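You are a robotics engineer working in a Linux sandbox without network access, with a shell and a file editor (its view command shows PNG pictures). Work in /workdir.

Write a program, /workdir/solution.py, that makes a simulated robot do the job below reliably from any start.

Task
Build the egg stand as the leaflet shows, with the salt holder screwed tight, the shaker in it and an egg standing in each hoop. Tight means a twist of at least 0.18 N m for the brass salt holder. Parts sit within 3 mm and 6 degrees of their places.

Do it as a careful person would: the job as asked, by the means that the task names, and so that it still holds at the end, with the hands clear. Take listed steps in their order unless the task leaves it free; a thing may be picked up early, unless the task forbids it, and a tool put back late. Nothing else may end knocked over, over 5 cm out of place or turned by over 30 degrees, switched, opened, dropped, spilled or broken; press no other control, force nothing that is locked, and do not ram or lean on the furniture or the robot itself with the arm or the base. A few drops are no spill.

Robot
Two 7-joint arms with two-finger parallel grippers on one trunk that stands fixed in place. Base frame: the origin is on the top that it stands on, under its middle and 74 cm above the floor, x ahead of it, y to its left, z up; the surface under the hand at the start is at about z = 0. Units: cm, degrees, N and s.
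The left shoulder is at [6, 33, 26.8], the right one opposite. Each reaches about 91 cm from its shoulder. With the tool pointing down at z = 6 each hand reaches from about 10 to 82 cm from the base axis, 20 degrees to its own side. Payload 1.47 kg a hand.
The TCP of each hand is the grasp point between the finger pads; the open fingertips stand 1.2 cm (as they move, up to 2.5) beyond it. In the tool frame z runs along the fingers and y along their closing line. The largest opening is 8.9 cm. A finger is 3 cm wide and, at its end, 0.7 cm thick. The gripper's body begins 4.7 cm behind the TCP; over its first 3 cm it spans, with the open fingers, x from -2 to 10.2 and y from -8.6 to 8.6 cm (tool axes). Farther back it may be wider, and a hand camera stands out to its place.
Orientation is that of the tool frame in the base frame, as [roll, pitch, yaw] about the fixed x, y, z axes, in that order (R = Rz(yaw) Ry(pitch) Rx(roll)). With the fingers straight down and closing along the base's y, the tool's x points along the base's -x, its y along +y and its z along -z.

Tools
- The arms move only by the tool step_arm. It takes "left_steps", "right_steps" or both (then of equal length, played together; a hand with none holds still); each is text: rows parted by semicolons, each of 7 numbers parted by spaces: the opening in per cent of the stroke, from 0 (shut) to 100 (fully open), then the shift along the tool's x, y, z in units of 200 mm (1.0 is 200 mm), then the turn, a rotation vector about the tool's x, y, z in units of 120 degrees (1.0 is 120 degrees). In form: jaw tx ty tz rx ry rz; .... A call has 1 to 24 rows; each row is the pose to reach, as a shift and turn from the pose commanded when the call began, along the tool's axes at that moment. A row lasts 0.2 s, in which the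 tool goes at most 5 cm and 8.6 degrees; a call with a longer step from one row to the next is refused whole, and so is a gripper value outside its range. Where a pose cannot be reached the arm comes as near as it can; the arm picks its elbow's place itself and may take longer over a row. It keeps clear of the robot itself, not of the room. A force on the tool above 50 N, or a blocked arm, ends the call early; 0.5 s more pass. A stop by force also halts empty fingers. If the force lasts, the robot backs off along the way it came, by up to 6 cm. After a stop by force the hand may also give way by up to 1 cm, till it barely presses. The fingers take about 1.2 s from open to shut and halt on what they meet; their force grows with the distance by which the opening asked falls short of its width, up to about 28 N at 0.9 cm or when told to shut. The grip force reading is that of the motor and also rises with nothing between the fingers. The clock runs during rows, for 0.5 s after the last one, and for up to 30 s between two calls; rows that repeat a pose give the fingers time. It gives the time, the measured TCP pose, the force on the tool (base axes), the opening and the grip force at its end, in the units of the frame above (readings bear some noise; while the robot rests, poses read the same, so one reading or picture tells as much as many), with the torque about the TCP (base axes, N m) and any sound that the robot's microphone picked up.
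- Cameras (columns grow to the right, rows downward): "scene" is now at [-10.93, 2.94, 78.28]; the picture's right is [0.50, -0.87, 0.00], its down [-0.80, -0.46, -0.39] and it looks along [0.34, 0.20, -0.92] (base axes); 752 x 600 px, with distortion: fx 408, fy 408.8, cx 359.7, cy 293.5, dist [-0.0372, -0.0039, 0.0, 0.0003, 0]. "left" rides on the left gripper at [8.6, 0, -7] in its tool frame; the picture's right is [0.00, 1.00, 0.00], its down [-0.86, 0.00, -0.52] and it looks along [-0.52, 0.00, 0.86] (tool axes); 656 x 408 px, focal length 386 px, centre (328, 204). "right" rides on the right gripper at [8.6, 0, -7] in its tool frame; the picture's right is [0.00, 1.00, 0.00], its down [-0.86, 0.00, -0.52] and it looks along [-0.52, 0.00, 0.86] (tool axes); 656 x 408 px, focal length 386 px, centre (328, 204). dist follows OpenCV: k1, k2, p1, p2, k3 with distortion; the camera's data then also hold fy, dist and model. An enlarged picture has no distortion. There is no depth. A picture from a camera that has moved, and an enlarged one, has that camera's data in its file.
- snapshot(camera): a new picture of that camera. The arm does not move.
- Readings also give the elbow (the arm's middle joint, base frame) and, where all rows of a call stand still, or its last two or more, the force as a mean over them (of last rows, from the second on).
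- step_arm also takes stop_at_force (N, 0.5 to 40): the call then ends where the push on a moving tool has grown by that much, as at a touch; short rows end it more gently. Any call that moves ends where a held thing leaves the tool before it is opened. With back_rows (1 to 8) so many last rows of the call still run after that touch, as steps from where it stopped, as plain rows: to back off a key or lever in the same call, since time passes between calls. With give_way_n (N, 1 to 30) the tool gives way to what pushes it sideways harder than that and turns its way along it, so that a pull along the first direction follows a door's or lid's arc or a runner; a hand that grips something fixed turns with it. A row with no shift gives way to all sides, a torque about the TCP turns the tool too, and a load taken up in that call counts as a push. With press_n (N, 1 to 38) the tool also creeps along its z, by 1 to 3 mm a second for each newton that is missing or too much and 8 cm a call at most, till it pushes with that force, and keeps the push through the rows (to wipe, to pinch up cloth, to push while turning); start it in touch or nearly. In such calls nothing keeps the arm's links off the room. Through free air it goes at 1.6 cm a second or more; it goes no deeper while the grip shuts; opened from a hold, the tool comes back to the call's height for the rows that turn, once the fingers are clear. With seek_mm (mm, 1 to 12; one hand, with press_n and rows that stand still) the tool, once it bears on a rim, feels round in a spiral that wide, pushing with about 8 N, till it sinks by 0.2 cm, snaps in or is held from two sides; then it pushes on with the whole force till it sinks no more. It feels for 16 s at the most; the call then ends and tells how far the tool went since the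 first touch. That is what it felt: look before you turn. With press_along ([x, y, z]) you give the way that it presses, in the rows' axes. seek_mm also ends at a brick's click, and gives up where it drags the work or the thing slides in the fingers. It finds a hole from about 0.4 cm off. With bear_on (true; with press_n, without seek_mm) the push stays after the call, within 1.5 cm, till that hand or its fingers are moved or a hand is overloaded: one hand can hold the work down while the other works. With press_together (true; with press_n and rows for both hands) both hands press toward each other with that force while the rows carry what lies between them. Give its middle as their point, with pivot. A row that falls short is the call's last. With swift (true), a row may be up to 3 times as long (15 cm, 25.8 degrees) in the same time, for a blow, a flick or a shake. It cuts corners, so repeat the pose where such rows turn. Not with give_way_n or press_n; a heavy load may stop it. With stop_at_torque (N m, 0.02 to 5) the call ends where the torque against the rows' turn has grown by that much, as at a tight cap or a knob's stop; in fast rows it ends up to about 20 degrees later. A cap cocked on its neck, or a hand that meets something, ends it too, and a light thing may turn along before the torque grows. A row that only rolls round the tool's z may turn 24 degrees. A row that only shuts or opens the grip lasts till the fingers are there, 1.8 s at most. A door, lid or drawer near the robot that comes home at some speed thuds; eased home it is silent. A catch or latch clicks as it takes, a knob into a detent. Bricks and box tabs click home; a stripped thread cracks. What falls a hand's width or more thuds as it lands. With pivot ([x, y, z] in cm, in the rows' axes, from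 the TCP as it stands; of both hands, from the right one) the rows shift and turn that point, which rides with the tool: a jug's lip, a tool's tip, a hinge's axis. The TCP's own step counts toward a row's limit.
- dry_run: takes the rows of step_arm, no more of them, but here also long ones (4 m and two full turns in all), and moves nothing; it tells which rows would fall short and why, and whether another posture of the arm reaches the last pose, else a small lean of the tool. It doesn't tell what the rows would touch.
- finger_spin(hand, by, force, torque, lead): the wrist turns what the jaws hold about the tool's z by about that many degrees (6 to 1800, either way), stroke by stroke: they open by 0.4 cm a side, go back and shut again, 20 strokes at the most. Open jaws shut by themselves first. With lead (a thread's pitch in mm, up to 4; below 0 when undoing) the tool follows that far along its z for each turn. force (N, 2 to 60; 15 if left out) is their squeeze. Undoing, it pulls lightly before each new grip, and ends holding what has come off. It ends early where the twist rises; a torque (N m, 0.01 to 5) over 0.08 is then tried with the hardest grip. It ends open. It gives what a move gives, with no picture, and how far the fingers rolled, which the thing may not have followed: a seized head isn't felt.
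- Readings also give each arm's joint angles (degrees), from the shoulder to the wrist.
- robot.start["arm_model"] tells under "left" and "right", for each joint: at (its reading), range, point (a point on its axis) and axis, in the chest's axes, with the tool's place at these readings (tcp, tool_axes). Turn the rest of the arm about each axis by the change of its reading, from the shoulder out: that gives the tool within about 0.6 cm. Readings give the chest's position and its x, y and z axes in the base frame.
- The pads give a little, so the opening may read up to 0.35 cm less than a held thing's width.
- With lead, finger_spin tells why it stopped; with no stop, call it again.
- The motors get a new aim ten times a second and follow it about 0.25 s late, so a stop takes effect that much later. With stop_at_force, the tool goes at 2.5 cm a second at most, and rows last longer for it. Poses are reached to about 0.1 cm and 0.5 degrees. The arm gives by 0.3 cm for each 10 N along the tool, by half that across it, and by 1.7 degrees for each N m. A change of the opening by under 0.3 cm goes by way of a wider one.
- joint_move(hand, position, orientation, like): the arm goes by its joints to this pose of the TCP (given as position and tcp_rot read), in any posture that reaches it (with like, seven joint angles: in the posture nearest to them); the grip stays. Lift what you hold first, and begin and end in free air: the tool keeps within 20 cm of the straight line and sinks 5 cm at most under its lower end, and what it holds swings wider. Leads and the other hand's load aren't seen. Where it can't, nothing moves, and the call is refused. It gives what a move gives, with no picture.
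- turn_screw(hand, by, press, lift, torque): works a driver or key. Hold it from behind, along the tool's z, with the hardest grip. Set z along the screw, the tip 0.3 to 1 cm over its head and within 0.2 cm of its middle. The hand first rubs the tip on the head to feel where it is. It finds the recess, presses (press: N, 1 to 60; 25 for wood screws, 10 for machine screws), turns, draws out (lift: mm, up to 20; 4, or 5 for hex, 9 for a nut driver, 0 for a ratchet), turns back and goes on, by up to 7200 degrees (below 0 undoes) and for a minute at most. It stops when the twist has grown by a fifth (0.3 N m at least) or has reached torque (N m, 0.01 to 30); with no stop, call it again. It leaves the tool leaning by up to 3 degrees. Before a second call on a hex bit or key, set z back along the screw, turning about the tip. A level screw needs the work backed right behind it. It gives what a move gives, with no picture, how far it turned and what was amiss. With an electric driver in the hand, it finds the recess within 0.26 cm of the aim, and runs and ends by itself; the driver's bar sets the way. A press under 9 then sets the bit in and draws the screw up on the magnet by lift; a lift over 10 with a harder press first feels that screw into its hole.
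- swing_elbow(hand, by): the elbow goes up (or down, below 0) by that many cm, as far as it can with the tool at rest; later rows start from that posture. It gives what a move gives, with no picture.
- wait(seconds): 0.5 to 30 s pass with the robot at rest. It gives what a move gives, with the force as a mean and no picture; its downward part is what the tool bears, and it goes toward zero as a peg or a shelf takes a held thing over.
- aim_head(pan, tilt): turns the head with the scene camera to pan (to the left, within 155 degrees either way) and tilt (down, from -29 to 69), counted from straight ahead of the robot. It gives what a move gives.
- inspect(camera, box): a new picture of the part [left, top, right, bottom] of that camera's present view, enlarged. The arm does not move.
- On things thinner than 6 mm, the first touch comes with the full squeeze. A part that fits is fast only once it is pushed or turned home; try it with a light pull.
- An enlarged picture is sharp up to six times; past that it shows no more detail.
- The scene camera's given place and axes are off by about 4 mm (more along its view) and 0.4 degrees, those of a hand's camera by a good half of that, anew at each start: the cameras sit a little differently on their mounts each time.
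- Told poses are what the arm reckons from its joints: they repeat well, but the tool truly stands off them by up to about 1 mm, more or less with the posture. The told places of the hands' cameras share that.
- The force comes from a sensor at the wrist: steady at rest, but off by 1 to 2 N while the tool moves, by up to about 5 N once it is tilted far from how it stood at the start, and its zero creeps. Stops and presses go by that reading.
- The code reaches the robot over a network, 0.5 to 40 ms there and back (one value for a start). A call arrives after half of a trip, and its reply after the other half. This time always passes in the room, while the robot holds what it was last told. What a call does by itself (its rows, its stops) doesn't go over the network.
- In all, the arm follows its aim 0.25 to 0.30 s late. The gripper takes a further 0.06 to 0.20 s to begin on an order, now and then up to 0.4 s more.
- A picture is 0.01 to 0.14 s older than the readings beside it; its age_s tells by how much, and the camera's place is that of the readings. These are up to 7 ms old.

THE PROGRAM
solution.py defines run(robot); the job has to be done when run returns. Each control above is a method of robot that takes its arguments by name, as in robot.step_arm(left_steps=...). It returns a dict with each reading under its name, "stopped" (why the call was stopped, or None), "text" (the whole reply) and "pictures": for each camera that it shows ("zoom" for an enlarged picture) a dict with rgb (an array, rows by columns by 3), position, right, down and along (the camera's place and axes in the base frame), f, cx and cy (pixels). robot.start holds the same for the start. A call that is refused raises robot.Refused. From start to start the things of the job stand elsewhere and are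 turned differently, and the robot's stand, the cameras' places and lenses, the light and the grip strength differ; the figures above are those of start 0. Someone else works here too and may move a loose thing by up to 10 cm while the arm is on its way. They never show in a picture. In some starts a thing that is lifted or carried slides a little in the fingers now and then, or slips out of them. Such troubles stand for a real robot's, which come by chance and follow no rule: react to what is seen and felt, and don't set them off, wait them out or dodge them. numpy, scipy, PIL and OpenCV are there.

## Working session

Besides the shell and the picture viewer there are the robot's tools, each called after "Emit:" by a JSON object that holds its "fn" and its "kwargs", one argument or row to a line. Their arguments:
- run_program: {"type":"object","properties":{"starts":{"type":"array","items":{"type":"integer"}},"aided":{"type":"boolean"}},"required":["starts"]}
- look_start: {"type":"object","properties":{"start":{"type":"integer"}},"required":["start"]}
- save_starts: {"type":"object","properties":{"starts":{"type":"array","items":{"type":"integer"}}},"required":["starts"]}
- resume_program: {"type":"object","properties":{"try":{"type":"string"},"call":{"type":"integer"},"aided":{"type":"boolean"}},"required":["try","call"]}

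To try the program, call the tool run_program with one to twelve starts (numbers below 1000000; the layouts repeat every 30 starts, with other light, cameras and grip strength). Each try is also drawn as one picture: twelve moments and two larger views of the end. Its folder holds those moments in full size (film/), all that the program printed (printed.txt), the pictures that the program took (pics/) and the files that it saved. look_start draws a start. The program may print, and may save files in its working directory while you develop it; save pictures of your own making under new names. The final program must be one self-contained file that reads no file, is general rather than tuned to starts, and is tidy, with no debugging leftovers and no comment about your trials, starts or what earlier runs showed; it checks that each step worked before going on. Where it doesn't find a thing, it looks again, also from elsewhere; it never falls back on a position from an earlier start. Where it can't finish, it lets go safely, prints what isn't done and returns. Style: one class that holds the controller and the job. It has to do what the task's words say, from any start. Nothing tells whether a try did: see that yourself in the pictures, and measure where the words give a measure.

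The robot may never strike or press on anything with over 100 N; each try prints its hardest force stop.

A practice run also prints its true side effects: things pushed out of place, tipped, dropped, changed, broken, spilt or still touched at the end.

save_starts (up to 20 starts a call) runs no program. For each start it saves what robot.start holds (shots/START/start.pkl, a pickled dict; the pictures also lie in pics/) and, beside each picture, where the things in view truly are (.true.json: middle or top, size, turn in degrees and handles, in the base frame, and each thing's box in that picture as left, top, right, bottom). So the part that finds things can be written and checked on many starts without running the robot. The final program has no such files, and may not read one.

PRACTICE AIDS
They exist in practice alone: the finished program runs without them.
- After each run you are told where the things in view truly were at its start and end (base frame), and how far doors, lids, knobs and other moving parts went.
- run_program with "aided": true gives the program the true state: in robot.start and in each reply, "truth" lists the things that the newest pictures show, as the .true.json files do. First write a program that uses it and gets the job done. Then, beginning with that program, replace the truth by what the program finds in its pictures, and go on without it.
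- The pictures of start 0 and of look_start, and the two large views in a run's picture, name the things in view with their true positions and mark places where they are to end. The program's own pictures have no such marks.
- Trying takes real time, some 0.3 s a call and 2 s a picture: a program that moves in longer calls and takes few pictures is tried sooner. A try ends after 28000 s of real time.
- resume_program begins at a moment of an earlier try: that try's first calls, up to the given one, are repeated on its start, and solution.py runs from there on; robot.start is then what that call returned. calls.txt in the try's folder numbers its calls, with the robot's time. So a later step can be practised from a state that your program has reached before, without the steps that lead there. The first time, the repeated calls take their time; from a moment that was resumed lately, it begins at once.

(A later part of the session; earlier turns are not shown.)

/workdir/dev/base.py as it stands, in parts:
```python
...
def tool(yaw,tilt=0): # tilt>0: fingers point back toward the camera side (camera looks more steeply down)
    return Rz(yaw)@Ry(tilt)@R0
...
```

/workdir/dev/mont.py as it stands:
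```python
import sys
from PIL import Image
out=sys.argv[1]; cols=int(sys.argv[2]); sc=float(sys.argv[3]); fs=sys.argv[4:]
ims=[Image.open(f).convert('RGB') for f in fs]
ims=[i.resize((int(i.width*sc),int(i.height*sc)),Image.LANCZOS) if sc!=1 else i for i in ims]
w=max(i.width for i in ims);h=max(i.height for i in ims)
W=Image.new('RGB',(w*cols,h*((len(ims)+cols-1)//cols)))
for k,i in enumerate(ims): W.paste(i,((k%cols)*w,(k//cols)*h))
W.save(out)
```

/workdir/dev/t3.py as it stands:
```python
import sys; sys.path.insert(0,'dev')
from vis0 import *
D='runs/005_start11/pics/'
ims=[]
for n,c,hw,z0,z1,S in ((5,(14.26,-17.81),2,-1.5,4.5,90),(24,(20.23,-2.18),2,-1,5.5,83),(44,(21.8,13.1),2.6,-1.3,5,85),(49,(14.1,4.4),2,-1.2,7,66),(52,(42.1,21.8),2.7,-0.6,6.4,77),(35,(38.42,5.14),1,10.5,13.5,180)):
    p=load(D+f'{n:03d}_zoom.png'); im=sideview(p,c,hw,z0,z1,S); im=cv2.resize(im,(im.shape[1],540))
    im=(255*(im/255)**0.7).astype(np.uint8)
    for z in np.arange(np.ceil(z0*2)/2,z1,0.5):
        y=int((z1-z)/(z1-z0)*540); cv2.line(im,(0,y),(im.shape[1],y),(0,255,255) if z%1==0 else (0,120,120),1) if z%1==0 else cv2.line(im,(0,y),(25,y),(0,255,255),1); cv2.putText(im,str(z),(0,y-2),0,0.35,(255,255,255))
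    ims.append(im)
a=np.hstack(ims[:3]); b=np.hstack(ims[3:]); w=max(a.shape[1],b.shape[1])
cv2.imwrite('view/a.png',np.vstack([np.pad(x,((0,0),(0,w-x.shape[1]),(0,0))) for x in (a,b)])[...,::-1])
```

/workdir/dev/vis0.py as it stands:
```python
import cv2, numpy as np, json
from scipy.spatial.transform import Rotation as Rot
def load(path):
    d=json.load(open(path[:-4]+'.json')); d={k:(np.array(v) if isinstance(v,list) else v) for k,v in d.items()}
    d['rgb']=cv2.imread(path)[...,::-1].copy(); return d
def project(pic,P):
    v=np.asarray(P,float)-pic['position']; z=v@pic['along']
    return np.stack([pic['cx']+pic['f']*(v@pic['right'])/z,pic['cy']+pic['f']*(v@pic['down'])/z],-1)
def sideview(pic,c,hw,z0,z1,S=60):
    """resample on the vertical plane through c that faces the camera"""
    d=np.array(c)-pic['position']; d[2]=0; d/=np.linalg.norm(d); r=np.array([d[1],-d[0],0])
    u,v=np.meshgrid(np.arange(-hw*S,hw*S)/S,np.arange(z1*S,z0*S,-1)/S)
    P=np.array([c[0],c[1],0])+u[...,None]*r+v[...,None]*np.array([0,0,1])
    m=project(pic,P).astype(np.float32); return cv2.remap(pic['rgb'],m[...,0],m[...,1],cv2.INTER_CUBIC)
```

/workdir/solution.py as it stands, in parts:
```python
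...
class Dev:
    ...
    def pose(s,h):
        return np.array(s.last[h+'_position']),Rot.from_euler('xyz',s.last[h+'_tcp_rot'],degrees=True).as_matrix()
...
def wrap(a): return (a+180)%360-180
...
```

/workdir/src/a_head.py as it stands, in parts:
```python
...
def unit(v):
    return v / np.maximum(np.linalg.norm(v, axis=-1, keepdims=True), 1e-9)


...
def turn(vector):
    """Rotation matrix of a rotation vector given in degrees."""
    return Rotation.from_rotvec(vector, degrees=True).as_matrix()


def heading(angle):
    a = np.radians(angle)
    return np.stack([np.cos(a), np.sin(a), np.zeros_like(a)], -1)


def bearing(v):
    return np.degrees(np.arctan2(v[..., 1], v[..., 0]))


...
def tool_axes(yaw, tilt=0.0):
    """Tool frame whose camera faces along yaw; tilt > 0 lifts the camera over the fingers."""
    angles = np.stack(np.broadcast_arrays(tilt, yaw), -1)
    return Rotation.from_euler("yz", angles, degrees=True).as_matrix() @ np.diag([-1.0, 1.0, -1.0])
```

View /workdir/view/a.png

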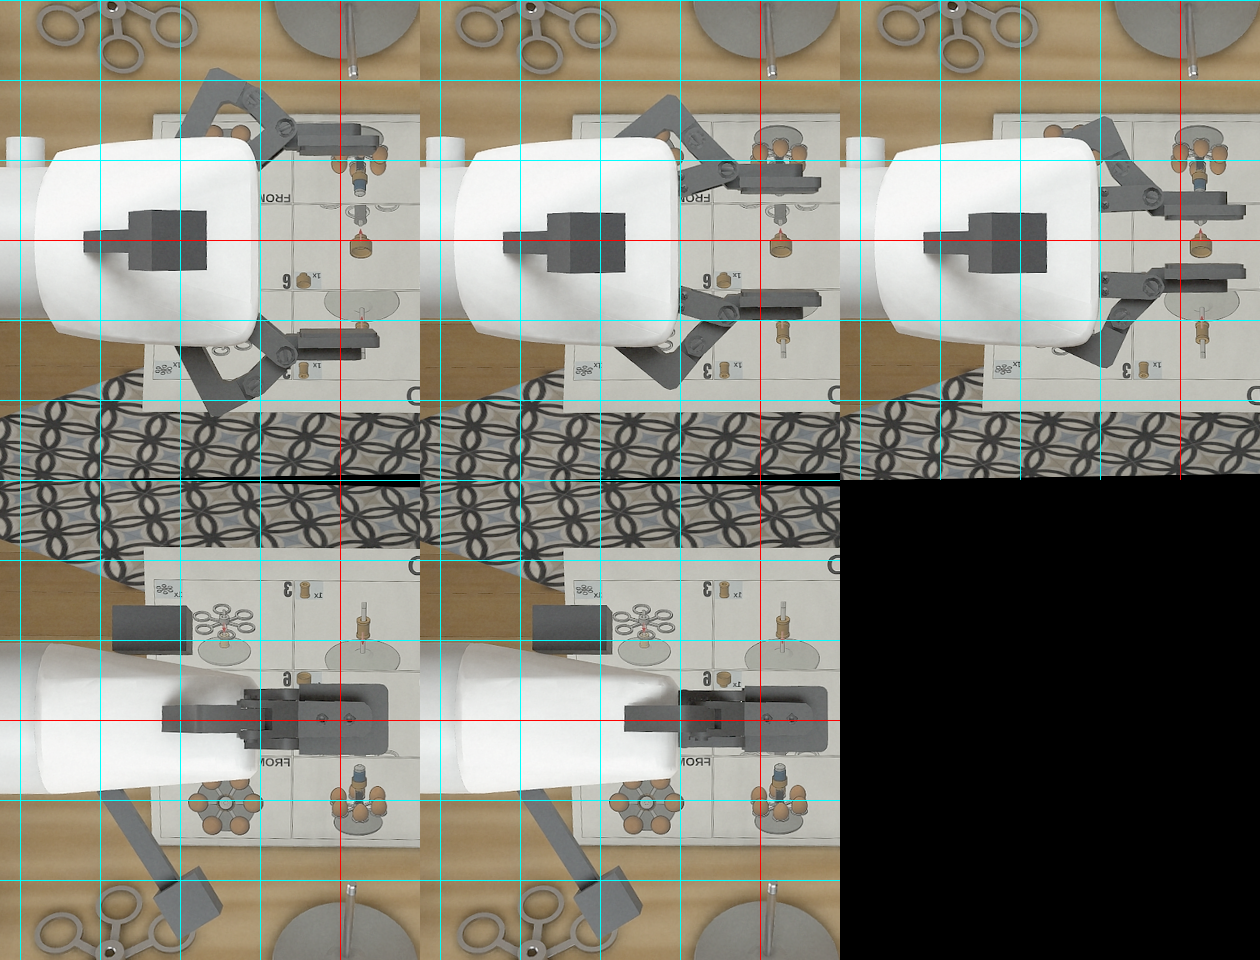

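```bash
cd /workdir; sed -i "s/d=np.array(c)-pic\['position'\]; d\[2\]=0/d=np.array([c[0],c[1],0])-pic['position']; d[2]=0/" dev/vis0.py; rm view/a.png; python3 dev/t3.py
```

```text
(no output)
```

View /workdir/view/a.png

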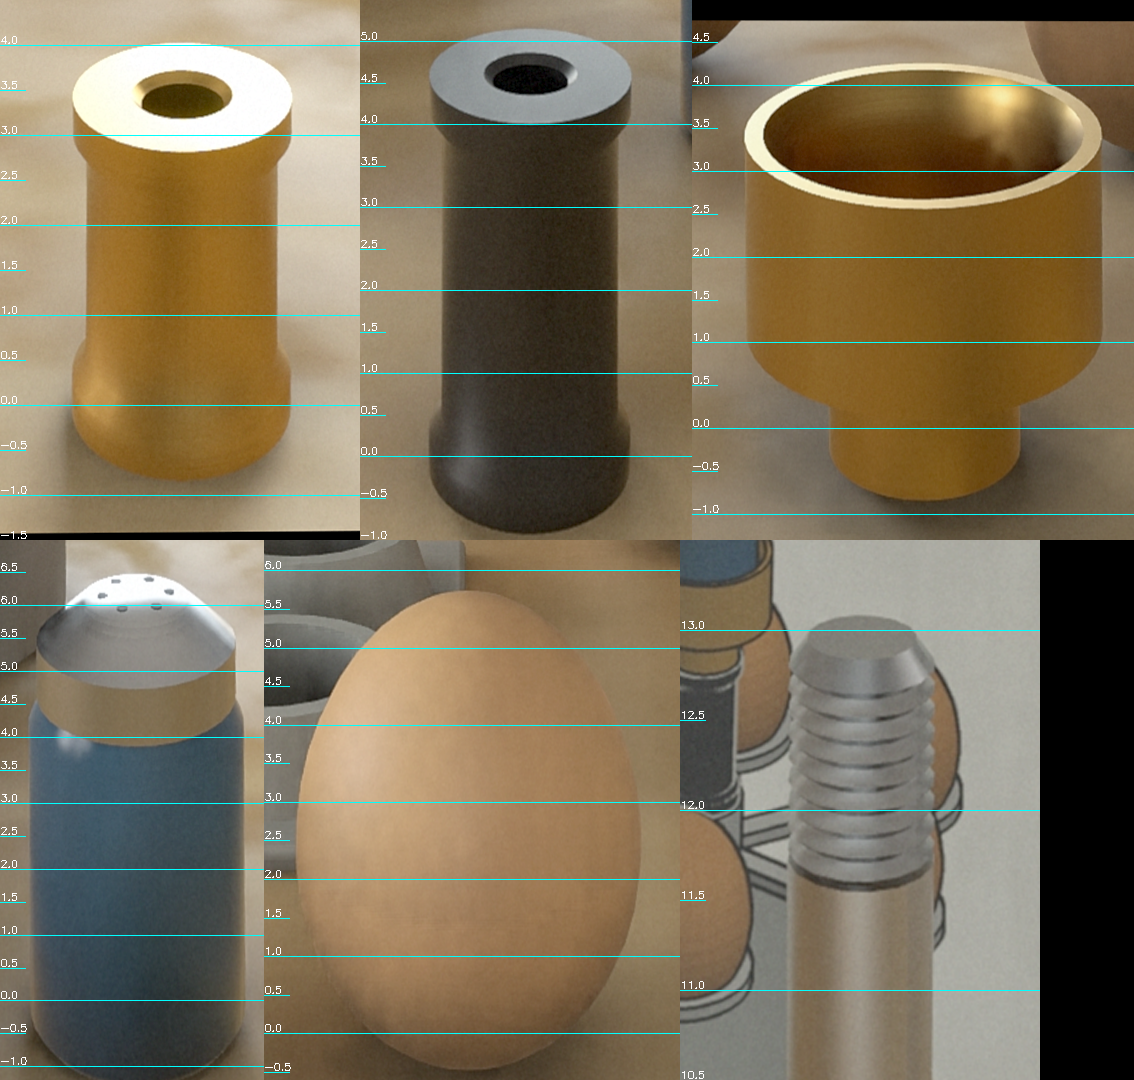

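```bash
cd /workdir; cat > src/b_shapes.py <<'EOF'


# ---------------------------------------------------------------- the parts' shapes

def lathe(profile, creases, at=(0.0, 0.0, 0.0)):
    """A turned body. The profile (radius, height) runs from its underside over the outside
    to its top; creases lists the corners that show as an edge from any side."""
    profile = np.array(profile, float)
    cell = 0.02
    solid = np.zeros((int(profile[:, 1].max() / cell) + 8, int(profile[:, 0].max() / cell) + 8), np.uint8)
    cv2.fillPoly(solid, [np.round(profile / cell).astype(np.int32) + [0, 3]], 1)
    solid = cv2.erode(solid, np.ones((3, 3), np.uint8))
    return Record(profile=profile, creases=list(creases), solid=solid > 0, cell=cell, at=np.array(at, float),
                  extent=float(np.hypot(2 * profile[:, 0].max(), profile[:, 1].max())))


def stem_body(h):
    return lathe([(0.46, 0.1), (0.56, 0), (1.2, 0), (1.2, 0.3), (1.05, 0.5), (1.05, h - 0.5), (1.2, h - 0.3),
                  (1.2, h), (0.56, h), (0.46, h - 0.1)], creases=(1, 2, 7, 8))


def egg_body():
    t = np.linspace(0.0, math.pi, 41)
    radius = 2.185 * np.sin(t) * (1 + 0.115 * np.cos(t))
    return lathe(np.stack([radius, 2.85 * (1 - np.cos(t))], 1), creases=())


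ROD_TOP = 12.9
HOOP_CIRCLE, HOOP_INNER, HOOP_OUTER, HOOP_HEIGHT = 6.2, 1.72, 2.25, 0.5
HOOP_PLACES = HOOP_CIRCLE * heading(np.arange(6) * 60.0)
HOOPS = [lathe([(HOOP_INNER, 0), (HOOP_OUTER, 0), (HOOP_OUTER, HOOP_HEIGHT), (HOOP_INNER, HOOP_HEIGHT)],
               creases=(2, 3), at=place) for place in HOOP_PLACES]

# A part's frame has its origin in the middle of its underside and z along its axis.
PARTS = {
    "foot": Record(radius=6.75, height=ROD_TOP, bodies=[
        lathe([(0, 0), (6.75, 0), (6.75, 0.4), (6.2, 0.7), (1.6, 1.2), (1.2, 1.6), (0, 1.6)], creases=(2,)),
        lathe([(0, 1.6), (0.4, 1.6), (0.4, 12.75), (0.3, ROD_TOP), (0, ROD_TOP)], creases=(2, 3))]),
    "brass stem": Record(radius=1.2, height=3.4, bodies=[stem_body(3.4)]),
    "carrier": Record(radius=8.45, height=1.8, bodies=HOOPS + [
        lathe([(0.46, 0.1), (0.56, 0), (1.3, 0), (1.3, 1.8), (0.56, 1.8), (0.46, 1.7)], creases=(3, 4))]),
    "black stem": Record(radius=1.2, height=4.6, bodies=[stem_body(4.6)]),
    "holder": Record(radius=2.075, height=3.6, bodies=[
        lathe([(0.4, 0), (1.1, 0), (1.1, 1.1), (2.075, 1.3), (2.075, 3.6), (1.86, 3.6), (1.86, 1.6), (0, 1.6),
               (0, 1.0), (0.4, 1.0)], creases=(0, 1, 3, 4, 5))]),
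    "shaker": Record(radius=1.6, height=6.3, bodies=[
        lathe([(0, 0), (1.5, 0), (1.6, 0.15), (1.6, 4.3), (1.5, 4.7), (1.5, 5.55), (0.75, 6.3), (0, 6.3)],
              creases=(1, 4, 5))]),
    "egg": Record(radius=2.2, height=5.7, bodies=[egg_body()]),
}


def is_inside(body, points):
    points = points - body.at
    row = np.round(points[..., 2] / body.cell).astype(int) + 3
    col = np.round(np.hypot(points[..., 0], points[..., 1]) / body.cell).astype(int)
    return body.solid[row.clip(0, body.solid.shape[0] - 1), col.clip(0, body.solid.shape[1] - 1)]


def body_edges(body, eye, gap):
    """Points about gap apart on the outline and creases of a body, with the edges' directions."""
    eye = eye - body.at
    far, facing = max(math.hypot(eye[0], eye[1]), 1e-6), math.atan2(eye[1], eye[0])
    r, h = body.profile.T
    dr, dh = np.diff(r), np.diff(h)
    points, along = [], []
    for i in np.flatnonzero(r > 0.05):
        phi = np.linspace(0, 2 * math.pi, max(12, int(2 * math.pi * r[i] / gap)), endpoint=False)
        if i not in body.creases:
            if not 0 < i < len(r) - 1:
                continue
            lit = [dh[k] * (far * np.cos(phi - facing) - r[i]) - dr[k] * (eye[2] - h[i]) > 0 for k in (i - 1, i)]
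            phi = phi[lit[0] != lit[1]]
        points.append(np.stack([r[i] * np.cos(phi), r[i] * np.sin(phi), np.full(len(phi), h[i])], 1))
        along.append(np.stack([-np.sin(phi), np.cos(phi), np.zeros(len(phi))], 1))
        if i not in body.creases and not body.creases:
            normal = np.stack([np.cos(phi) * (dh[i - 1] + dh[i]), np.sin(phi) * (dh[i - 1] + dh[i]),
                               np.full(len(phi), -dr[i - 1] - dr[i])], 1)
            along[-1] = unit(np.cross(normal, points[-1] - eye))
    for i in np.flatnonzero(np.abs(dh) > 1e-6):
        cosine = (r[i] + dr[i] / dh[i] * (eye[2] - h[i])) / far
        length = math.hypot(dr[i], dh[i])
        if abs(cosine) < 1:
            count = max(1, round(length / gap))
            t = (np.arange(count) + 0.5) / count
            for phi in facing + np.array([1, -1]) * math.acos(cosine):
                out = np.array([math.cos(phi), math.sin(phi), 0.0])
                line = np.outer(r[i] + t * dr[i], out) + np.outer(h[i] + t * dh[i], UP)
                points.append(line)
                along.append(unit(np.cross(out * dh[i] - UP * dr[i], line - eye)))
    return np.concatenate(points) + body.at, np.concatenate(along)


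def part_edges(bodies, origin, axes, eye, gap):
    """The edges of a part that are in sight from eye: points and directions in the base frame."""
    eye = axes.T @ (eye - origin)
    found = [body_edges(body, eye, gap) for body in bodies]
    points, along = (np.concatenate(column) for column in zip(*found))
    reach = max(body.extent for body in bodies)
    rays = points[:, None] + unit(eye - points)[:, None] * np.geomspace(0.08, reach, 40)[:, None]
    clear = ~np.any([is_inside(body, rays).any(1) for body in bodies], 0)
    return origin + points[clear] @ axes.T, along[clear] @ axes.T
EOF
cat > src/c_vision.py <<'EOF'


# ---------------------------------------------------------------- pictures

CAMERA_PLACE = np.array([8.6, 0.0, -7.0])
CAMERA_AXES = np.array([[0.0, -0.8563, -0.5165], [1.0, 0.0, 0.0], [0.0, -0.5165, 0.8563]])
CAMERA_SIZE, CAMERA_FOCAL = np.array([656, 408]), 386.0


def fingertip(width):
    """How far the fingertips stand beyond the TCP at this opening."""
    return math.sqrt(5.5 ** 2 - (width / 2 - 0.9) ** 2) - 3.0


def make_view(picture, tcp, tool, width, mount):
    """A picture with its camera's pose, put right by mount (shift and turn in the camera's axes)."""
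    axes = Rotation.from_matrix(np.stack([picture[k] for k in ("right", "down", "along")], 1)).as_matrix()
    tone = cv2.GaussianBlur(np.log(picture["rgb"].astype(np.float32) + 20), (0, 0), 1.0)
    grey = tone.mean(2, keepdims=True)
    view = Record(rgb=picture["rgb"], tone=grey + 2.0 * (tone - grey), f=picture["f"], tcp=tcp, tool=tool,
                  centre=np.array([picture["cx"], picture["cy"]]) - 0.5, size=np.array(tone.shape[1::-1]),
                  told=(np.array(picture["position"], float), axes), width=width)
    set_mount(view, mount)
    return view


def set_mount(view, mount):
    eye, axes = view.told
    view.eye, view.axes = eye + axes @ mount[:3], axes @ turn(mount[3:])


def project(view, points):
    local = (points - view.eye) @ view.axes
    return view.centre + view.f * local[..., :2] / np.maximum(local[..., 2:], 1e-3)


def ray(view, pixels):
    flat = (np.asarray(pixels, float) - view.centre) / view.f
    return unit(np.concatenate([flat, np.ones_like(flat[..., :1])], -1) @ view.axes.T)


def on_level(view, pixels, z):
    """Where the rays through these pixels come down to height z."""
    way = ray(view, pixels)
    return view.eye + way * ((z - view.eye[2]) / np.minimum(way[..., 2], -1e-3))[..., None]


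def behind_fingers(view, points):
    eye = view.tool.T @ (view.eye - view.tcp)
    way = (points - view.eye) @ view.tool
    way = np.where(np.abs(way) < 1e-9, 1e-9, way)
    tip, gap = fingertip(view.width), view.width / 2
    hidden = np.zeros(points.shape[:-1], bool)
    for half, inner, outer, end in ((1.75, gap - 0.1, gap + 0.85, tip + 0.15), (1.1, gap, gap + 1.55, tip - 0.7),
                                    (1.8, gap - 0.1, gap + 2.4, tip - 3.5)):
        for side in (1, -1):
            t = (np.array([[-half, side * inner, -6.0], [half, side * outer, end]]) - eye) / way[..., None, :]
            enter, leave = t.min(-2).max(-1), t.max(-2).min(-1)
            hidden |= (enter < leave) & (enter < 1.0) & (leave > 0.0)
    return hidden


def in_sight(view, points, border=3):
    pixels = project(view, points)
    return np.all((pixels > border) & (pixels < view.size - 1 - border), -1) & ~behind_fingers(view, points)


def sample(image, pixels):
    """The image's values at any array of pixel places."""
    flat = pixels.reshape(-1, 2).astype(np.float32)
    padded = np.zeros((-(-len(flat) // 512) * 512, 2), np.float32)
    padded[:len(flat)] = flat
    values = cv2.remap(image, padded.reshape(-1, 512, 2), None, cv2.INTER_LINEAR, borderMode=cv2.BORDER_REPLICATE)
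    return values.reshape(len(padded), *image.shape[2:])[:len(flat)].reshape(pixels.shape[:-1] + image.shape[2:])


# ---------------------------------------------------------------- fitting shapes to edges

def visible_edges(view, bodies, origin, axes, spacing=5.0):
    """Edge points of a part in a view: place, direction across the edge, pixel, and pixels per cm."""
    gap = max(spacing * np.linalg.norm(origin - view.eye) / view.f, 0.06)
    points, along = part_edges(bodies, origin, axes, view.eye, gap)
    keep = in_sight(view, points)
    points, along = points[keep], along[keep]
    across = unit(np.cross(along, points - view.eye))
    pixels = project(view, points)
    run = unit(project(view, points + 0.01 * along) - pixels)
    normal = run[:, ::-1] * [1, -1]
    scale = np.sum((project(view, points + 0.01 * across) - pixels) * normal, 1) / 0.01
    return Record(points=points, across=across, pixels=pixels, run=run, normal=normal * np.sign(scale)[:, None],
                  scale=np.abs(scale))


def edge_profiles(view, edges, reach):
    """Edge strength along each point's normal, for whole pixel offsets from -reach to reach."""
    steps = np.arange(-reach - 1, reach + 2)
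    pixels = (edges.pixels[:, None, None] + edges.normal[:, None, None] * steps[:, None, None]
              + edges.run[:, None, None] * np.array([-2.0, 0.0, 2.0])[:, None])
    tone = sample(view.tone, pixels).mean(2)
    return np.linalg.norm(tone[:, 2:] - tone[:, :-2], axis=-1)


def nearest_edges(view, edges, reach):
    """Offset in pixels from each point to the best edge near it, and that edge's clearness (0 to 1)."""
    strength = edge_profiles(view, edges, reach + 1)
    inner = strength[:, 1:-1]
    steps = np.arange(-reach, reach + 1)
    peak = (inner >= strength[:, :-2]) & (inner >= strength[:, 2:])
    best = np.argmax(peak * np.sqrt(inner) * np.exp(-0.8 * (steps / reach) ** 2), 1)
    rows = np.arange(len(best))
    before, here, after = (strength[rows, best + k] for k in range(3))
    offset = steps[best] + (0.5 * (after - before) / np.maximum(2 * here - before - after, 1e-6)).clip(-0.5, 0.5)
    return offset, peak[rows, best] * np.clip((here - 0.04) / 0.12, 0.0, 1.0)


def best_shift(view, bodies, origin, axes, span):
    """Slides a part's edges over the picture by up to span cm; gives the best pixel shift and its score."""
    edges = visible_edges(view, bodies, origin, axes, spacing=8.0)
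    if len(edges.points) < 8:
        return np.zeros(2), 0.0
    shrink = max(1.0, np.median(edges.scale) / 25.0)
    tone = cv2.resize(view.tone, None, fx=1 / shrink, fy=1 / shrink, interpolation=cv2.INTER_AREA)
    reach = int(span * np.median(edges.scale) / shrink) + 1
    slopes = [np.pad(cv2.Sobel(tone, cv2.CV_32F, *d) / 4, ((reach + 1,) * 2, (reach + 1,) * 2, (0, 0)))
              for d in ((1, 0), (0, 1))]
    score = np.zeros((2 * reach + 1, 2 * reach + 1), np.float32)
    for (u, v), normal in zip(np.round((edges.pixels + 0.5) / shrink - 0.5).astype(int) + 1, edges.normal):
        dx, dy = (s[v:v + 2 * reach + 1, u:u + 2 * reach + 1] for s in slopes)
        across = np.linalg.norm(dx * normal[0] + dy * normal[1], axis=-1)
        along = np.linalg.norm(dx * normal[1] - dy * normal[0], axis=-1)
        score += np.clip((across - along) / 0.25, 0.0, 1.0)
    row, col = np.unravel_index(np.argmax(score), score.shape)
    return (np.array([col, row]) - reach) * shrink, float(score[row, col]) / len(edges.points)


def fit_shape(views, bodies, origin, axes, spread, reach=0.4, frame=np.eye(3), pivot=0.0, mount=None):
    """Moves a part until its edges lie on those in the views.

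    spread gives how far it may be off: three shifts and three turns about the axes of frame, the
    turns about the point pivot cm up its axis. With a mount, that is refined too, in place.
    Gives origin, axes and the share of the edge points that found an edge.
    """
    sigma = np.array(spread, float).clip(1e-4)
    if mount is not None:
        sigma = np.concatenate([sigma, [0.3, 0.3, 0.3, 0.4, 0.4, 0.4]])
    state = np.zeros(len(sigma))
    middle, first_axes, support = origin + pivot * axes[:, 2], axes, 0.0
    for window in np.geomspace(reach, min(reach, 0.04), 6):
        rows, misses, weights, widths = [], [], [], []
        for view in views:
            edges = visible_edges(view, bodies, origin, axes)
            if len(edges.points) < 4:
                continue
            pixels = max(2, int(round(window * np.median(edges.scale))))
            offset, clearness = nearest_edges(view, edges, pixels)
            row = [edges.across @ frame,
                   np.radians(np.cross(edges.points - origin - pivot * axes[:, 2], edges.across)) @ frame]
            if mount is not None:
                row += [-edges.across @ view.axes,
                        -np.radians(np.cross(edges.points - view.eye, edges.across)) @ view.axes]
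            rows.append(np.hstack(row))
            misses.append(offset / edges.scale)
            weights.append(clearness)
            widths.append(max(1.0, pixels / 3) / edges.scale)
        if not rows:
            return origin, axes, 0.0
        rows, misses, weights, widths = (np.concatenate(a) for a in (rows, misses, weights, widths))
        step = np.zeros(len(sigma))
        for slack in (4.0, 2.0, 1.0, 1.0):
            fitting = 1 / (1 + ((misses - rows @ step) / (slack * widths)) ** 2) ** 2
            weighted = rows.T * (0.2 * weights * fitting / widths ** 2)
            step = np.linalg.solve(weighted @ rows + np.diag(sigma ** -2.0), weighted @ misses - state / sigma ** 2)
        support = float(np.mean(weights * (np.abs(misses - rows @ step) < 1.5 * widths)))
        state += step
        axes = turn(frame @ state[3:6]) @ first_axes
        origin = middle + frame @ state[:3] - pivot * axes[:, 2]
        if mount is not None:
            mount += step[6:]
            for view in views:
                set_mount(view, mount)
    return origin, axes, support
EOF
cat > dev/lib.py <<'EOF'
import glob,json,sys,pickle,os
src=''.join(open(f).read() for f in sorted(glob.glob('/workdir/src/[a-e]_*.py')))
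exec(compile(src,'lib_src','exec'))
np.set_printoptions(precision=3,suppress=True,linewidth=170)
def loadpic(path):
    d=json.load(open(path[:-4]+'.json')); d={k:(np.array(v) if isinstance(v,list) else v) for k,v in d.items()}
    d['rgb']=cv2.imread(path)[...,::-1].copy(); return d
def loadview(path,width=8.89,mount=np.zeros(6)):
    p=loadpic(path); A=np.stack([p[k] for k in ('right','down','along')],1); R=Rotation.from_matrix(A@CAMERA_AXES.T).as_matrix()
    return make_view(p,p['position']-R@CAMERA_PLACE,R,width,mount)
def draw(view,items,img=None,spacing=5):
    im=(255*(view.rgb/255)**0.75).astype(np.uint8).copy() if img is None else img
    for bodies,o,A in items:
        e=visible_edges(view,bodies,o,A,spacing)
        for u,v in e.pixels: cv2.circle(im,(int(round(u*8)),int(round(v*8))),6,(0,255,0),-1,cv2.LINE_AA,3)
    return im
def sheet(ims,cols,path='/workdir/view/a.png',sc=1.0):
    ims=[cv2.resize(i,None,fx=sc,fy=sc,interpolation=cv2.INTER_AREA) for i in ims] if sc!=1 else ims
    h=max(i.shape[0] for i in ims); w=max(i.shape[1] for i in ims); n=-(-len(ims)//cols)
    W=np.zeros((n*h,cols*w,3),np.uint8)
    for k,i in enumerate(ims): W[k//cols*h:k//cols*h+i.shape[0],k%cols*w:k%cols*w+i.shape[1]]=i
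    cv2.imwrite(path,W[...,::-1])
EOF
cat > dev/t4.py <<'EOF'
exec(open('dev/lib.py').read())
import time
D='runs/005_start11/pics/'
items=[('brass stem',(5,7),(14.3,-17.9),0),('carrier',(11,14,16,19),(38.7,-16.4),59),('black stem',(24,27),(20.2,-2.2),0),('foot',(32,35,37,40),(38.4,5.2),0),('holder',(44,47),(21.8,13.1),0),('shaker',(49,),(14.1,4.4),0),('egg',(52,),(42.1,21.8),0)]
ims=[]
for name,ns,c,yaw in items:
    vs=[loadview(D+f'{n:03d}_zoom.png') for n in ns]; m=np.zeros(6); t=time.time()
    o,A,s=fit_shape(vs,PARTS[name].bodies,np.array([*c,0.]),turn(UP*yaw),[.1,.1,0,0,0,3 if name=='carrier' else 0],reach=0.3,mount=m)
    print(name,o,round(s,2),m,round(time.time()-t,2))
    for n,v in zip(ns,vs):
        if n in (5,14,16,32,35,40,44,49,52): ims.append(draw(v,[(PARTS[name].bodies,o,A)],spacing=8))
sheet(ims,3,sc=0.85)
EOF
rm view/a.png; python3 dev/t4.py
```

```text
brass stem [ 14.371 -17.87    0.   ] 0.88 [ 0.153 -0.056  0.176  0.087 -0.155 -0.162] 0.08
carrier [ 38.844 -16.512  -0.   ] 0.73 [ 0.104  0.163  0.342 -0.08  -0.128 -0.303] 0.53
black stem [20.216 -2.233 -0.   ] 0.89 [-0.233  0.004  0.229  0.024  0.775 -0.57 ] 0.04
foot [38.356  5.196  0.   ] 0.65 [ 0.039  0.294  0.171  1.243  0.047 -0.203] 0.15
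holder [21.658 13.173 -0.   ] 0.84 [-0.09   0.209  0.248  0.099  0.474  0.104] 0.07
shaker [14.108  4.398  0.   ] 0.71 [-0.004 -0.166  0.184 -0.442  0.13   0.24 ] 0.02
egg [42.093 21.759  0.   ] 0.68 [-0.061  0.027  0.393 -0.006 -0.005  0.112] 0.05
```

View /workdir/view/a.png

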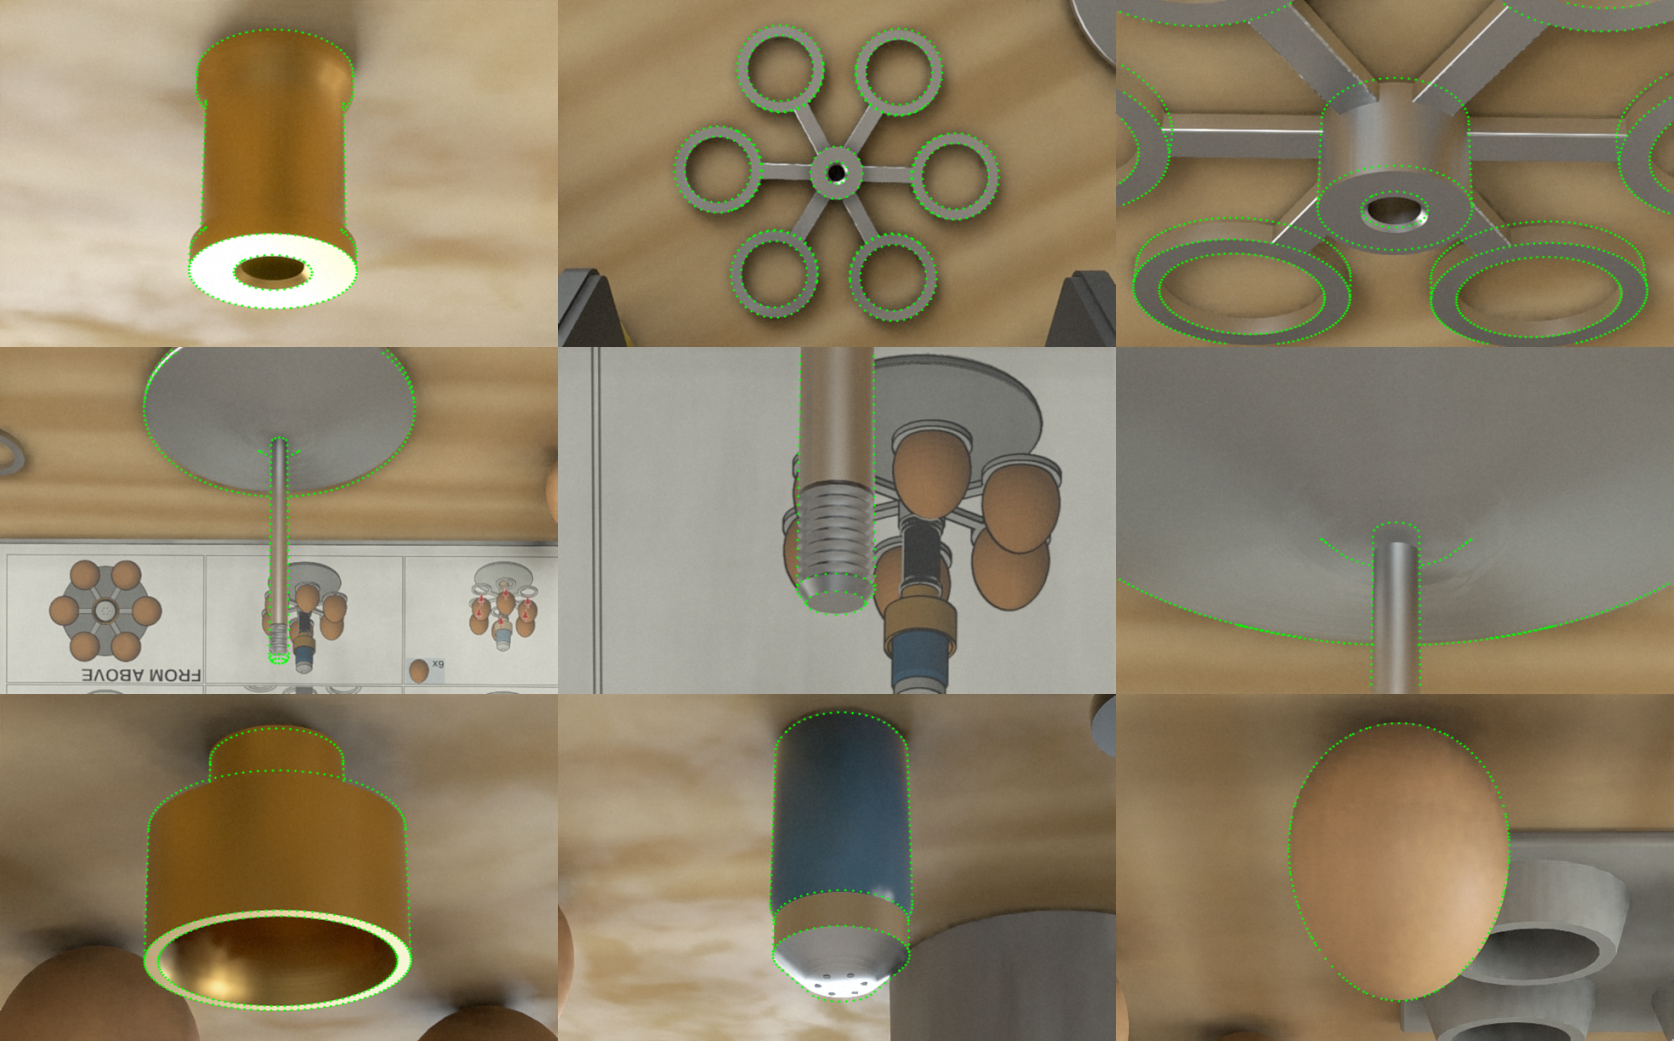

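```bash
cd /workdir; cat > src/e_motion.py <<'EOF'


# ---------------------------------------------------------------- the arms

FULL_OPENING = 8.89
SIDE = {"left": 1.0, "right": -1.0}
WRIST_BACK = 24.7


def arm_chain(model, chest):
    axes = unit(np.array(model["axis"], float))
    low, high = np.array(model["range"], float).T
    return Record(at=np.array(model["at"], float), low=low, high=high, points=np.array(model["point"]) + chest,
                  axes=axes, cross=np.array([np.cross(np.eye(3), a) for a in axes]),
                  tcp=np.array(model["tcp"]) + chest,
                  tool=Rotation.from_matrix(np.array(model["tool_axes"]).T).as_matrix())


def forward(chain, postures):
    """TCP, tool axes, joint points and joint axes for each row of joint angles."""
    change = np.radians(np.atleast_2d(postures) - chain.at)[..., None, None]
    rot, shift = np.tile(np.eye(3), (len(change), 1, 1)), np.zeros((len(change), 3))
    points, axes = [], []
    for j, k in enumerate(chain.cross):
        points.append(rot @ chain.points[j] + shift)
        axes.append(rot @ chain.axes[j])
        rot = rot @ (np.eye(3) + np.sin(change[:, j]) * k + (1 - np.cos(change[:, j])) * (k @ k))
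        shift = points[-1] - rot @ chain.points[j]
    return rot @ chain.tcp + shift, rot @ chain.tool, np.stack(points, 1), np.stack(axes, 1)


def inverse(chain, tcp, tool, seeds, rounds=30):
    """Joint angles for each pose, the third joint kept as in its seed; and whether they reach it."""
    q, free = np.array(np.atleast_2d(seeds), float), [0, 1, 3, 4, 5, 6]
    for _ in range(rounds):
        place, axes, points, hinges = forward(chain, q)
        twist = Rotation.from_matrix(tool @ axes.transpose(0, 2, 1)).as_rotvec()
        miss = np.concatenate([tcp - place, 20 * twist], 1)
        slope = np.concatenate([np.cross(hinges, place[:, None] - points), 20 * hinges], 2)[:, free]
        step = np.linalg.solve(slope @ slope.transpose(0, 2, 1) + 2 * np.eye(6), slope @ miss[..., None])[..., 0]
        q[:, free] += np.degrees(step * np.minimum(1, 0.4 / np.abs(step).max(1).clip(1e-9))[:, None])
    return q, np.linalg.norm(miss, axis=1) < 0.1


def postures_for(chain, tcp, tool, swivel):
    """Elbow-up postures for these poses, with the upper arm rolled by swivel."""
    wrist = tcp - WRIST_BACK * tool[:, :, 2]
    out = bearing(wrist - chain.points[0])
    seeds = np.tile([0.0, 0.0, 0.0, 110.0, 0.0, 70.0, 0.0], (len(tcp), 1))
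    sense = np.sign(chain.axes[0, 2])
    seeds[:, 0], seeds[:, 2] = sense * out - swivel, swivel
    seeds[:, 6] = -sense * wrap(bearing(tool[:, :, 1]) + 90 - out)
    q, reached = inverse(chain, tcp, tool, seeds)
    q[:, [0, 4, 6]] = wrap(q[:, [0, 4, 6]])
    return q, reached


def joint_room(chain, postures):
    return np.minimum(postures - chain.low, chain.high - postures).min(-1)


def hand_balls(width):
    """Balls (x, y, z, radius in the tool frame) that cover the gripper and its camera."""
    tip, gap = fingertip(width), width / 2
    balls = []
    for side in (1, -1):
        balls += [(x, side * (gap + 0.35), tip - z, 0.37) for x in (-1.25, 0, 1.25) for z in (0.37, 1.2, 2.3, 3.5)]
        balls += [(x, side * (gap + 0.75), tip - z, 0.68) for x in (-0.3, 0.3) for z in (1.55, 2.6)]
        balls += [(x, side * (gap + 1.0), tip - 4.5, 1.1) for x in (-0.6, 0.6)]
        balls += [(0, side * (gap + 2.6), tip - 6.0, 1.1), (0, side * (gap + 3.6), tip - 7.5, 1.3)]
        balls += [(0, side * 3.0, -7.0, 2.6), (0, side * 2.2, -10.5, 3.3)]
    balls += [(0, 0, -7.0, 2.6), (0, 0, -14.0, 4.6), (0, 0, -18.5, 5.0), (0, 0, -23.0, 5.0)]
    balls += [(9.1, 0, -8.0, 2.0), (7.0, 0, -9.8, 1.1), (5.2, 0, -11.0, 1.1)]
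    return np.array(balls, float)


def placed(balls, tcp, tool):
    """Balls given in the tool frame, for each of many tool poses."""
    centres = tcp[:, None] + balls[:, :3] @ tool.transpose(0, 2, 1)
    return np.concatenate([centres, np.broadcast_to(balls[:, 3:], centres.shape[:2] + (1,))], -1)


def link_balls(points):
    """Balls that cover an arm from the shoulder (the first) to the wrist (the last)."""
    shoulder, upper, elbow, wrist = (points[:, j] for j in (1, 2, 3, 5))
    chain = [(shoulder, 9.5), (0.6 * shoulder + 0.4 * upper, 7.0), (0.3 * shoulder + 0.7 * upper, 6.5), (elbow, 9.5)]
    chain += [(elbow + t * (wrist - elbow), 7.5) for t in (0.25, 0.5, 0.75)] + [(wrist, 7.0)]
    return np.stack([np.concatenate([p, np.full((len(p), 1), r)], 1) for p, r in chain], 1)


def gap_between(a, b):
    """Least distance between two sets of balls, for each pose."""
    apart = np.linalg.norm(a[:, :, None, :3] - b[:, None, :, :3], axis=-1)
    return (apart - a[:, :, None, 3] - b[:, None, :, 3]).min((1, 2))


# ---------------------------------------------------------------- what stands in the way

LEAFLET_WIDTH, LEAFLET_DEPTH, LEAFLET_HEIGHT, LEAFLET_LEAN = 42.0, 19.3, 26.5, 14.1


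def column(place, radius, top, bottom=-5.0, rounding=0.0):
    return (place[0], place[1], radius, bottom, top, rounding)


def mast_columns():
    """The foot and the pole that carry the scene camera."""
    pole = [column((-1.0 - 0.17 * z, 0.0), 3.5, z + 8, z) for z in range(12, 70, 8)]
    return [column((0.0, 0.0), 4.8, 13.0), column((3.2, 0.0), 3.6, 13.0, 6.0), column((-7.0, 0.0), 5.0, 14.0)] + pole


def column_gap(balls, columns):
    """Least distance from the balls of each pose to upright, rounded cylinders."""
    least = np.full(len(balls), 99.0)
    for x, y, radius, bottom, top, rounding in columns:
        out = np.hypot(balls[..., 0] - x, balls[..., 1] - y) - radius + rounding
        over = np.maximum(balls[..., 2] - top, bottom - balls[..., 2]) + rounding
        gap = np.hypot(out.clip(0), over.clip(0)) + np.minimum(np.maximum(out, over), 0) - rounding
        least = np.minimum(least, (gap - balls[..., 3]).min(1))
    return least


def leaflet_gap(balls, leaflet):
    """Least distance from the balls of each pose to the leaflet, a wedge behind its lower front edge."""
    back, side, z = np.moveaxis((balls[..., :3] - leaflet.origin) @ leaflet.axes, -1, 0)
    face = (z * LEAFLET_LEAN - back * LEAFLET_HEIGHT) / math.hypot(LEAFLET_LEAN, LEAFLET_HEIGHT)
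    section = np.maximum(np.maximum(face, -back), np.maximum(z - LEAFLET_HEIGHT, back - LEAFLET_DEPTH))
    beside = np.abs(side) - LEAFLET_WIDTH / 2
    gap = np.hypot(section.clip(0), beside.clip(0)) + np.minimum(np.maximum(section, beside), 0)
    return (gap - balls[..., 3]).min(1)
EOF
cat > dev/collect.py <<'EOF'
import pickle,time
SURVEY=[('left',(42,48),-90),('left',(12,60),-90),('left',(42,18),-90),('left',(18,14),-60),('right',(18,-12),60),('right',(42,-6),90),('right',(40,-36),90)]
def run(robot):
    st=robot.start; ch={h:arm_chain(st['arm_model'][h],np.array(st['chest position'])) for h in HANDS}
    last=dict(st); out=[]; truth={}
    def note(r):
        for t in r.get('truth') or []: truth[(t['name'],tuple(t['centre']))]=t
    def jm(h,p,R):
        for sw in (0,30,-30,60,-60):
            q,ok=postures_for(ch[h],np.array([p],float),R[None],sw)
            try:
                r=robot.joint_move(hand=h,position=[float(v) for v in p],orientation=[float(v) for v in Rotation.from_matrix(R).as_euler('xyz',degrees=True)],like=[float(v) for v in q[0]])
                last.update(r)
                if sw or r['stopped']: print('sw',sw,r['stopped'])
                return True
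            except robot.Refused as e: print('refused',h,p,np.round(q[0]),e)
    def rise(h):
        z=last[h+'_position'][2]; n=int((40-z)/4)+1
        last.update(robot.step_arm(**{h+'_steps':'; '.join(f'100 0 0 {-(40-z)*i/n/20:.4f} 0 0 0' for i in range(1,n+1))}))
    def park(h): jm(h,(21,SIDE[h]*75,40),tool_axes(SIDE[h]*-20))
    note(st)
    if 'head pan, tilt' not in st:
        sc=st['pictures']['scene']; v=np.array([0,0,12])-sc['position']; d=v@sc['along']; u,w=sc['cx']+sc['f']*v@sc['right']/d,sc['cy']+sc['f']*v@sc['down']/d
        try: robot.inspect(camera='scene',box=[int(u-62),int(w-50),int(u+62),int(w+50)])
        except robot.Refused: pass
    rise('left'); rise('right'); park('right')
    for k,(h,c,yaw) in enumerate(SURVEY):
        if k==4: park('left')
        R=tool_axes(yaw,31); p=np.array([*c,47.])-R@CAMERA_PLACE
        if not jm(h,p,R): continue
        r=robot.snapshot(camera=h); note(r)
        out.append(dict(hand=h,pic=r['pictures'][h],tcp=last[h+'_position'],rot=last[h+'_tcp_rot'],q={a:last[a+'_joint angles'] for a in HANDS},truth=r.get('truth')))
    pickle.dump(dict(views=out,truth=list(truth.values()),model=st['arm_model']),open('survey.pkl','wb'))
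EOF
cat src/[a-e]_*.py dev/collect.py > solution.py
```

```text
(no output)
```

Emit:
{"fn": "run_program", "kwargs": {
  "starts": [4,17],
  "aided": true
}}

```text
start 4: the program ran to its end; ended at 36 s after 18 calls; force stops 0; side effects: none; picture: runs/007_start4/film.png
truly, at the start (base frame, cm): egg stand foot middle [35.1, 17.6, 6.5], turned -157.0 degrees; short brass stem middle [11.4, -1.0, 1.7], turned -161.0 degrees; egg carrier middle [31.4, -2.3, 0.9], turned -87.0 degrees; long black stem middle [15.5, 22.8, 2.3], turned 116.0 degrees; blue salt shaker middle [20.7, 17.2, 3.2], turned -110.0 degrees; boiled egg middle [5.0, 43.0, 2.9], turned 135.0 degrees; boiled egg middle [46.3, 56.6, 2.9], turned -137.0 degrees; boiled egg middle [6.7, 20.1, 2.9], turned 13.0 degrees; boiled egg middle [26.9, 32.1, 2.9], turned -11.0 degrees; brass salt holder middle [17.9, -6.2, 1.8], turned -89.0 degrees; pulp egg flat middle [27.0, 48.0, 0.9], turned -90.0 degrees; egg stand leaflet middle [56.9, 22.0, 13.3], turned -90.0 degrees; yellow scrap tray middle [38.0, -21.0, 1.3], turned -90.0 degrees; worn brown seal middle [28.0, -24.0, 0.4], turned -90.0 degrees
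truly, at the end (base frame, cm): egg stand foot middle [35.1, 17.6, 6.5], turned -157.0 degrees; short brass stem middle [11.4, -1.0, 1.7], turned -161.0 degrees; egg carrier middle [31.4, -2.3, 0.9], turned -87.0 degrees; long black stem middle [15.5, 22.8, 2.3], turned 116.0 degrees; blue salt shaker middle [20.7, 17.2, 3.2], turned -110.0 degrees; boiled egg middle [5.0, 43.0, 2.9], turned 135.0 degrees; boiled egg middle [46.3, 56.6, 2.9], turned -137.0 degrees; boiled egg middle [6.7, 20.1, 2.9], turned 13.0 degrees; boiled egg middle [26.9, 32.1, 2.9], turned -11.0 degrees; brass salt holder middle [17.9, -6.2, 1.8], turned -89.0 degrees; yellow scrap tray middle [38.0, -21.0, 1.3], turned -90.0 degrees; worn brown seal middle [28.0, -24.0, 0.4], turned -90.0 degrees; beer tap leaflet middle [56.9, -56.0, 13.3], turned -90.0 degrees; new red seal middle [20.0, -24.0, 0.4], turned -90.0 degrees

start 17: the program ran to its end; ended at 35 s after 19 calls; force stops 0; side effects: none; picture: runs/007_start17/film.png
truly, at the start (base frame, cm): egg stand foot middle [38.9, 27.8, 6.5], turned 126.0 degrees; short brass stem middle [20.3, 35.7, 1.7], turned -11.0 degrees; egg carrier middle [39.4, 3.7, 0.9], turned 97.0 degrees; blue salt shaker middle [16.9, 12.4, 3.2], turned -142.0 degrees; boiled egg middle [13.1, 42.2, 2.9], turned 73.0 degrees; boiled egg middle [7.5, 57.5, 2.9], turned 136.0 degrees; boiled egg middle [44.6, 64.2, 2.9], turned 106.0 degrees; boiled egg middle [15.2, 23.2, 2.9], turned -73.0 degrees; boiled egg middle [47.4, 55.2, 2.9], turned -23.0 degrees; boiled egg middle [46.9, 46.2, 2.9], turned 54.0 degrees; brass salt holder middle [21.7, -5.0, 1.8], turned 4.0 degrees; pulp egg flat middle [32.0, 53.0, 0.9], turned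 -90.0 degrees; egg stand leaflet middle [61.9, 27.0, 13.3], turned -90.0 degrees; yellow scrap tray middle [43.0, -16.0, 1.3], turned -90.0 degrees
truly, at the end (base frame, cm): egg stand foot middle [38.9, 27.8, 6.5], turned 126.0 degrees; short brass stem middle [20.3, 35.7, 1.7], turned -11.0 degrees; egg carrier middle [39.4, 3.7, 0.9], turned 97.0 degrees; long black stem middle [18.3, 6.2, 2.3], turned -9.0 degrees; blue salt shaker middle [16.9, 12.4, 3.2], turned -142.0 degrees; boiled egg middle [13.1, 42.2, 2.9], turned 73.0 degrees; boiled egg middle [7.5, 57.5, 2.9], turned 136.0 degrees; boiled egg middle [44.6, 64.2, 2.9], turned 106.0 degrees; boiled egg middle [15.2, 23.2, 2.9], turned -73.0 degrees; boiled egg middle [47.4, 55.2, 2.9], turned -23.0 degrees; boiled egg middle [46.9, 46.2, 2.9], turned 54.0 degrees; brass salt holder middle [21.7, -5.0, 1.8], turned 4.0 degrees; worn brown seal middle [33.0, -19.0, 0.4], turned -90.0 degrees; yellow scrap tray middle [43.0, -16.0, 1.3], turned -90.0 degrees; beer tap leaflet middle [61.9, -51.0, 13.3], turned -90.0 degrees; new red seal middle [25.0, -19.0, 0.4], turned -90.0 degrees
```

```bash
cd /workdir; python3 dev/mont.py view/a.png 3 0.9 runs/*_start4/pics/0[0-9][1-9]*.png runs/*_start4/pics/0[1-9]0*.png runs/*_start17/pics/*zoom.png; ls runs/*_start4/pics/*.png
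```

```text
runs/007_start4/pics/000_left.png
runs/007_start4/pics/000_right.png
runs/007_start4/pics/000_scene.png
runs/007_start4/pics/006_left.png
runs/007_start4/pics/008_left.png
runs/007_start4/pics/011_left.png
runs/007_start4/pics/013_left.png
runs/007_start4/pics/018_right.png
runs/007_start4/pics/021_right.png
runs/007_start4/pics/023_right.pngTraceback (most recent call last):
  File "/workdir/dev/mont.py", line 4, in <module>
    ims=[Image.open(f).convert('RGB') for f in fs]
         ~~~~~~~~~~^^^
    fp = builtins.open(filename, "rb")
FileNotFoundError: [Errno 2] No such file or directory: 'runs/*_start4/pics/0[1-9]0*.png'
```

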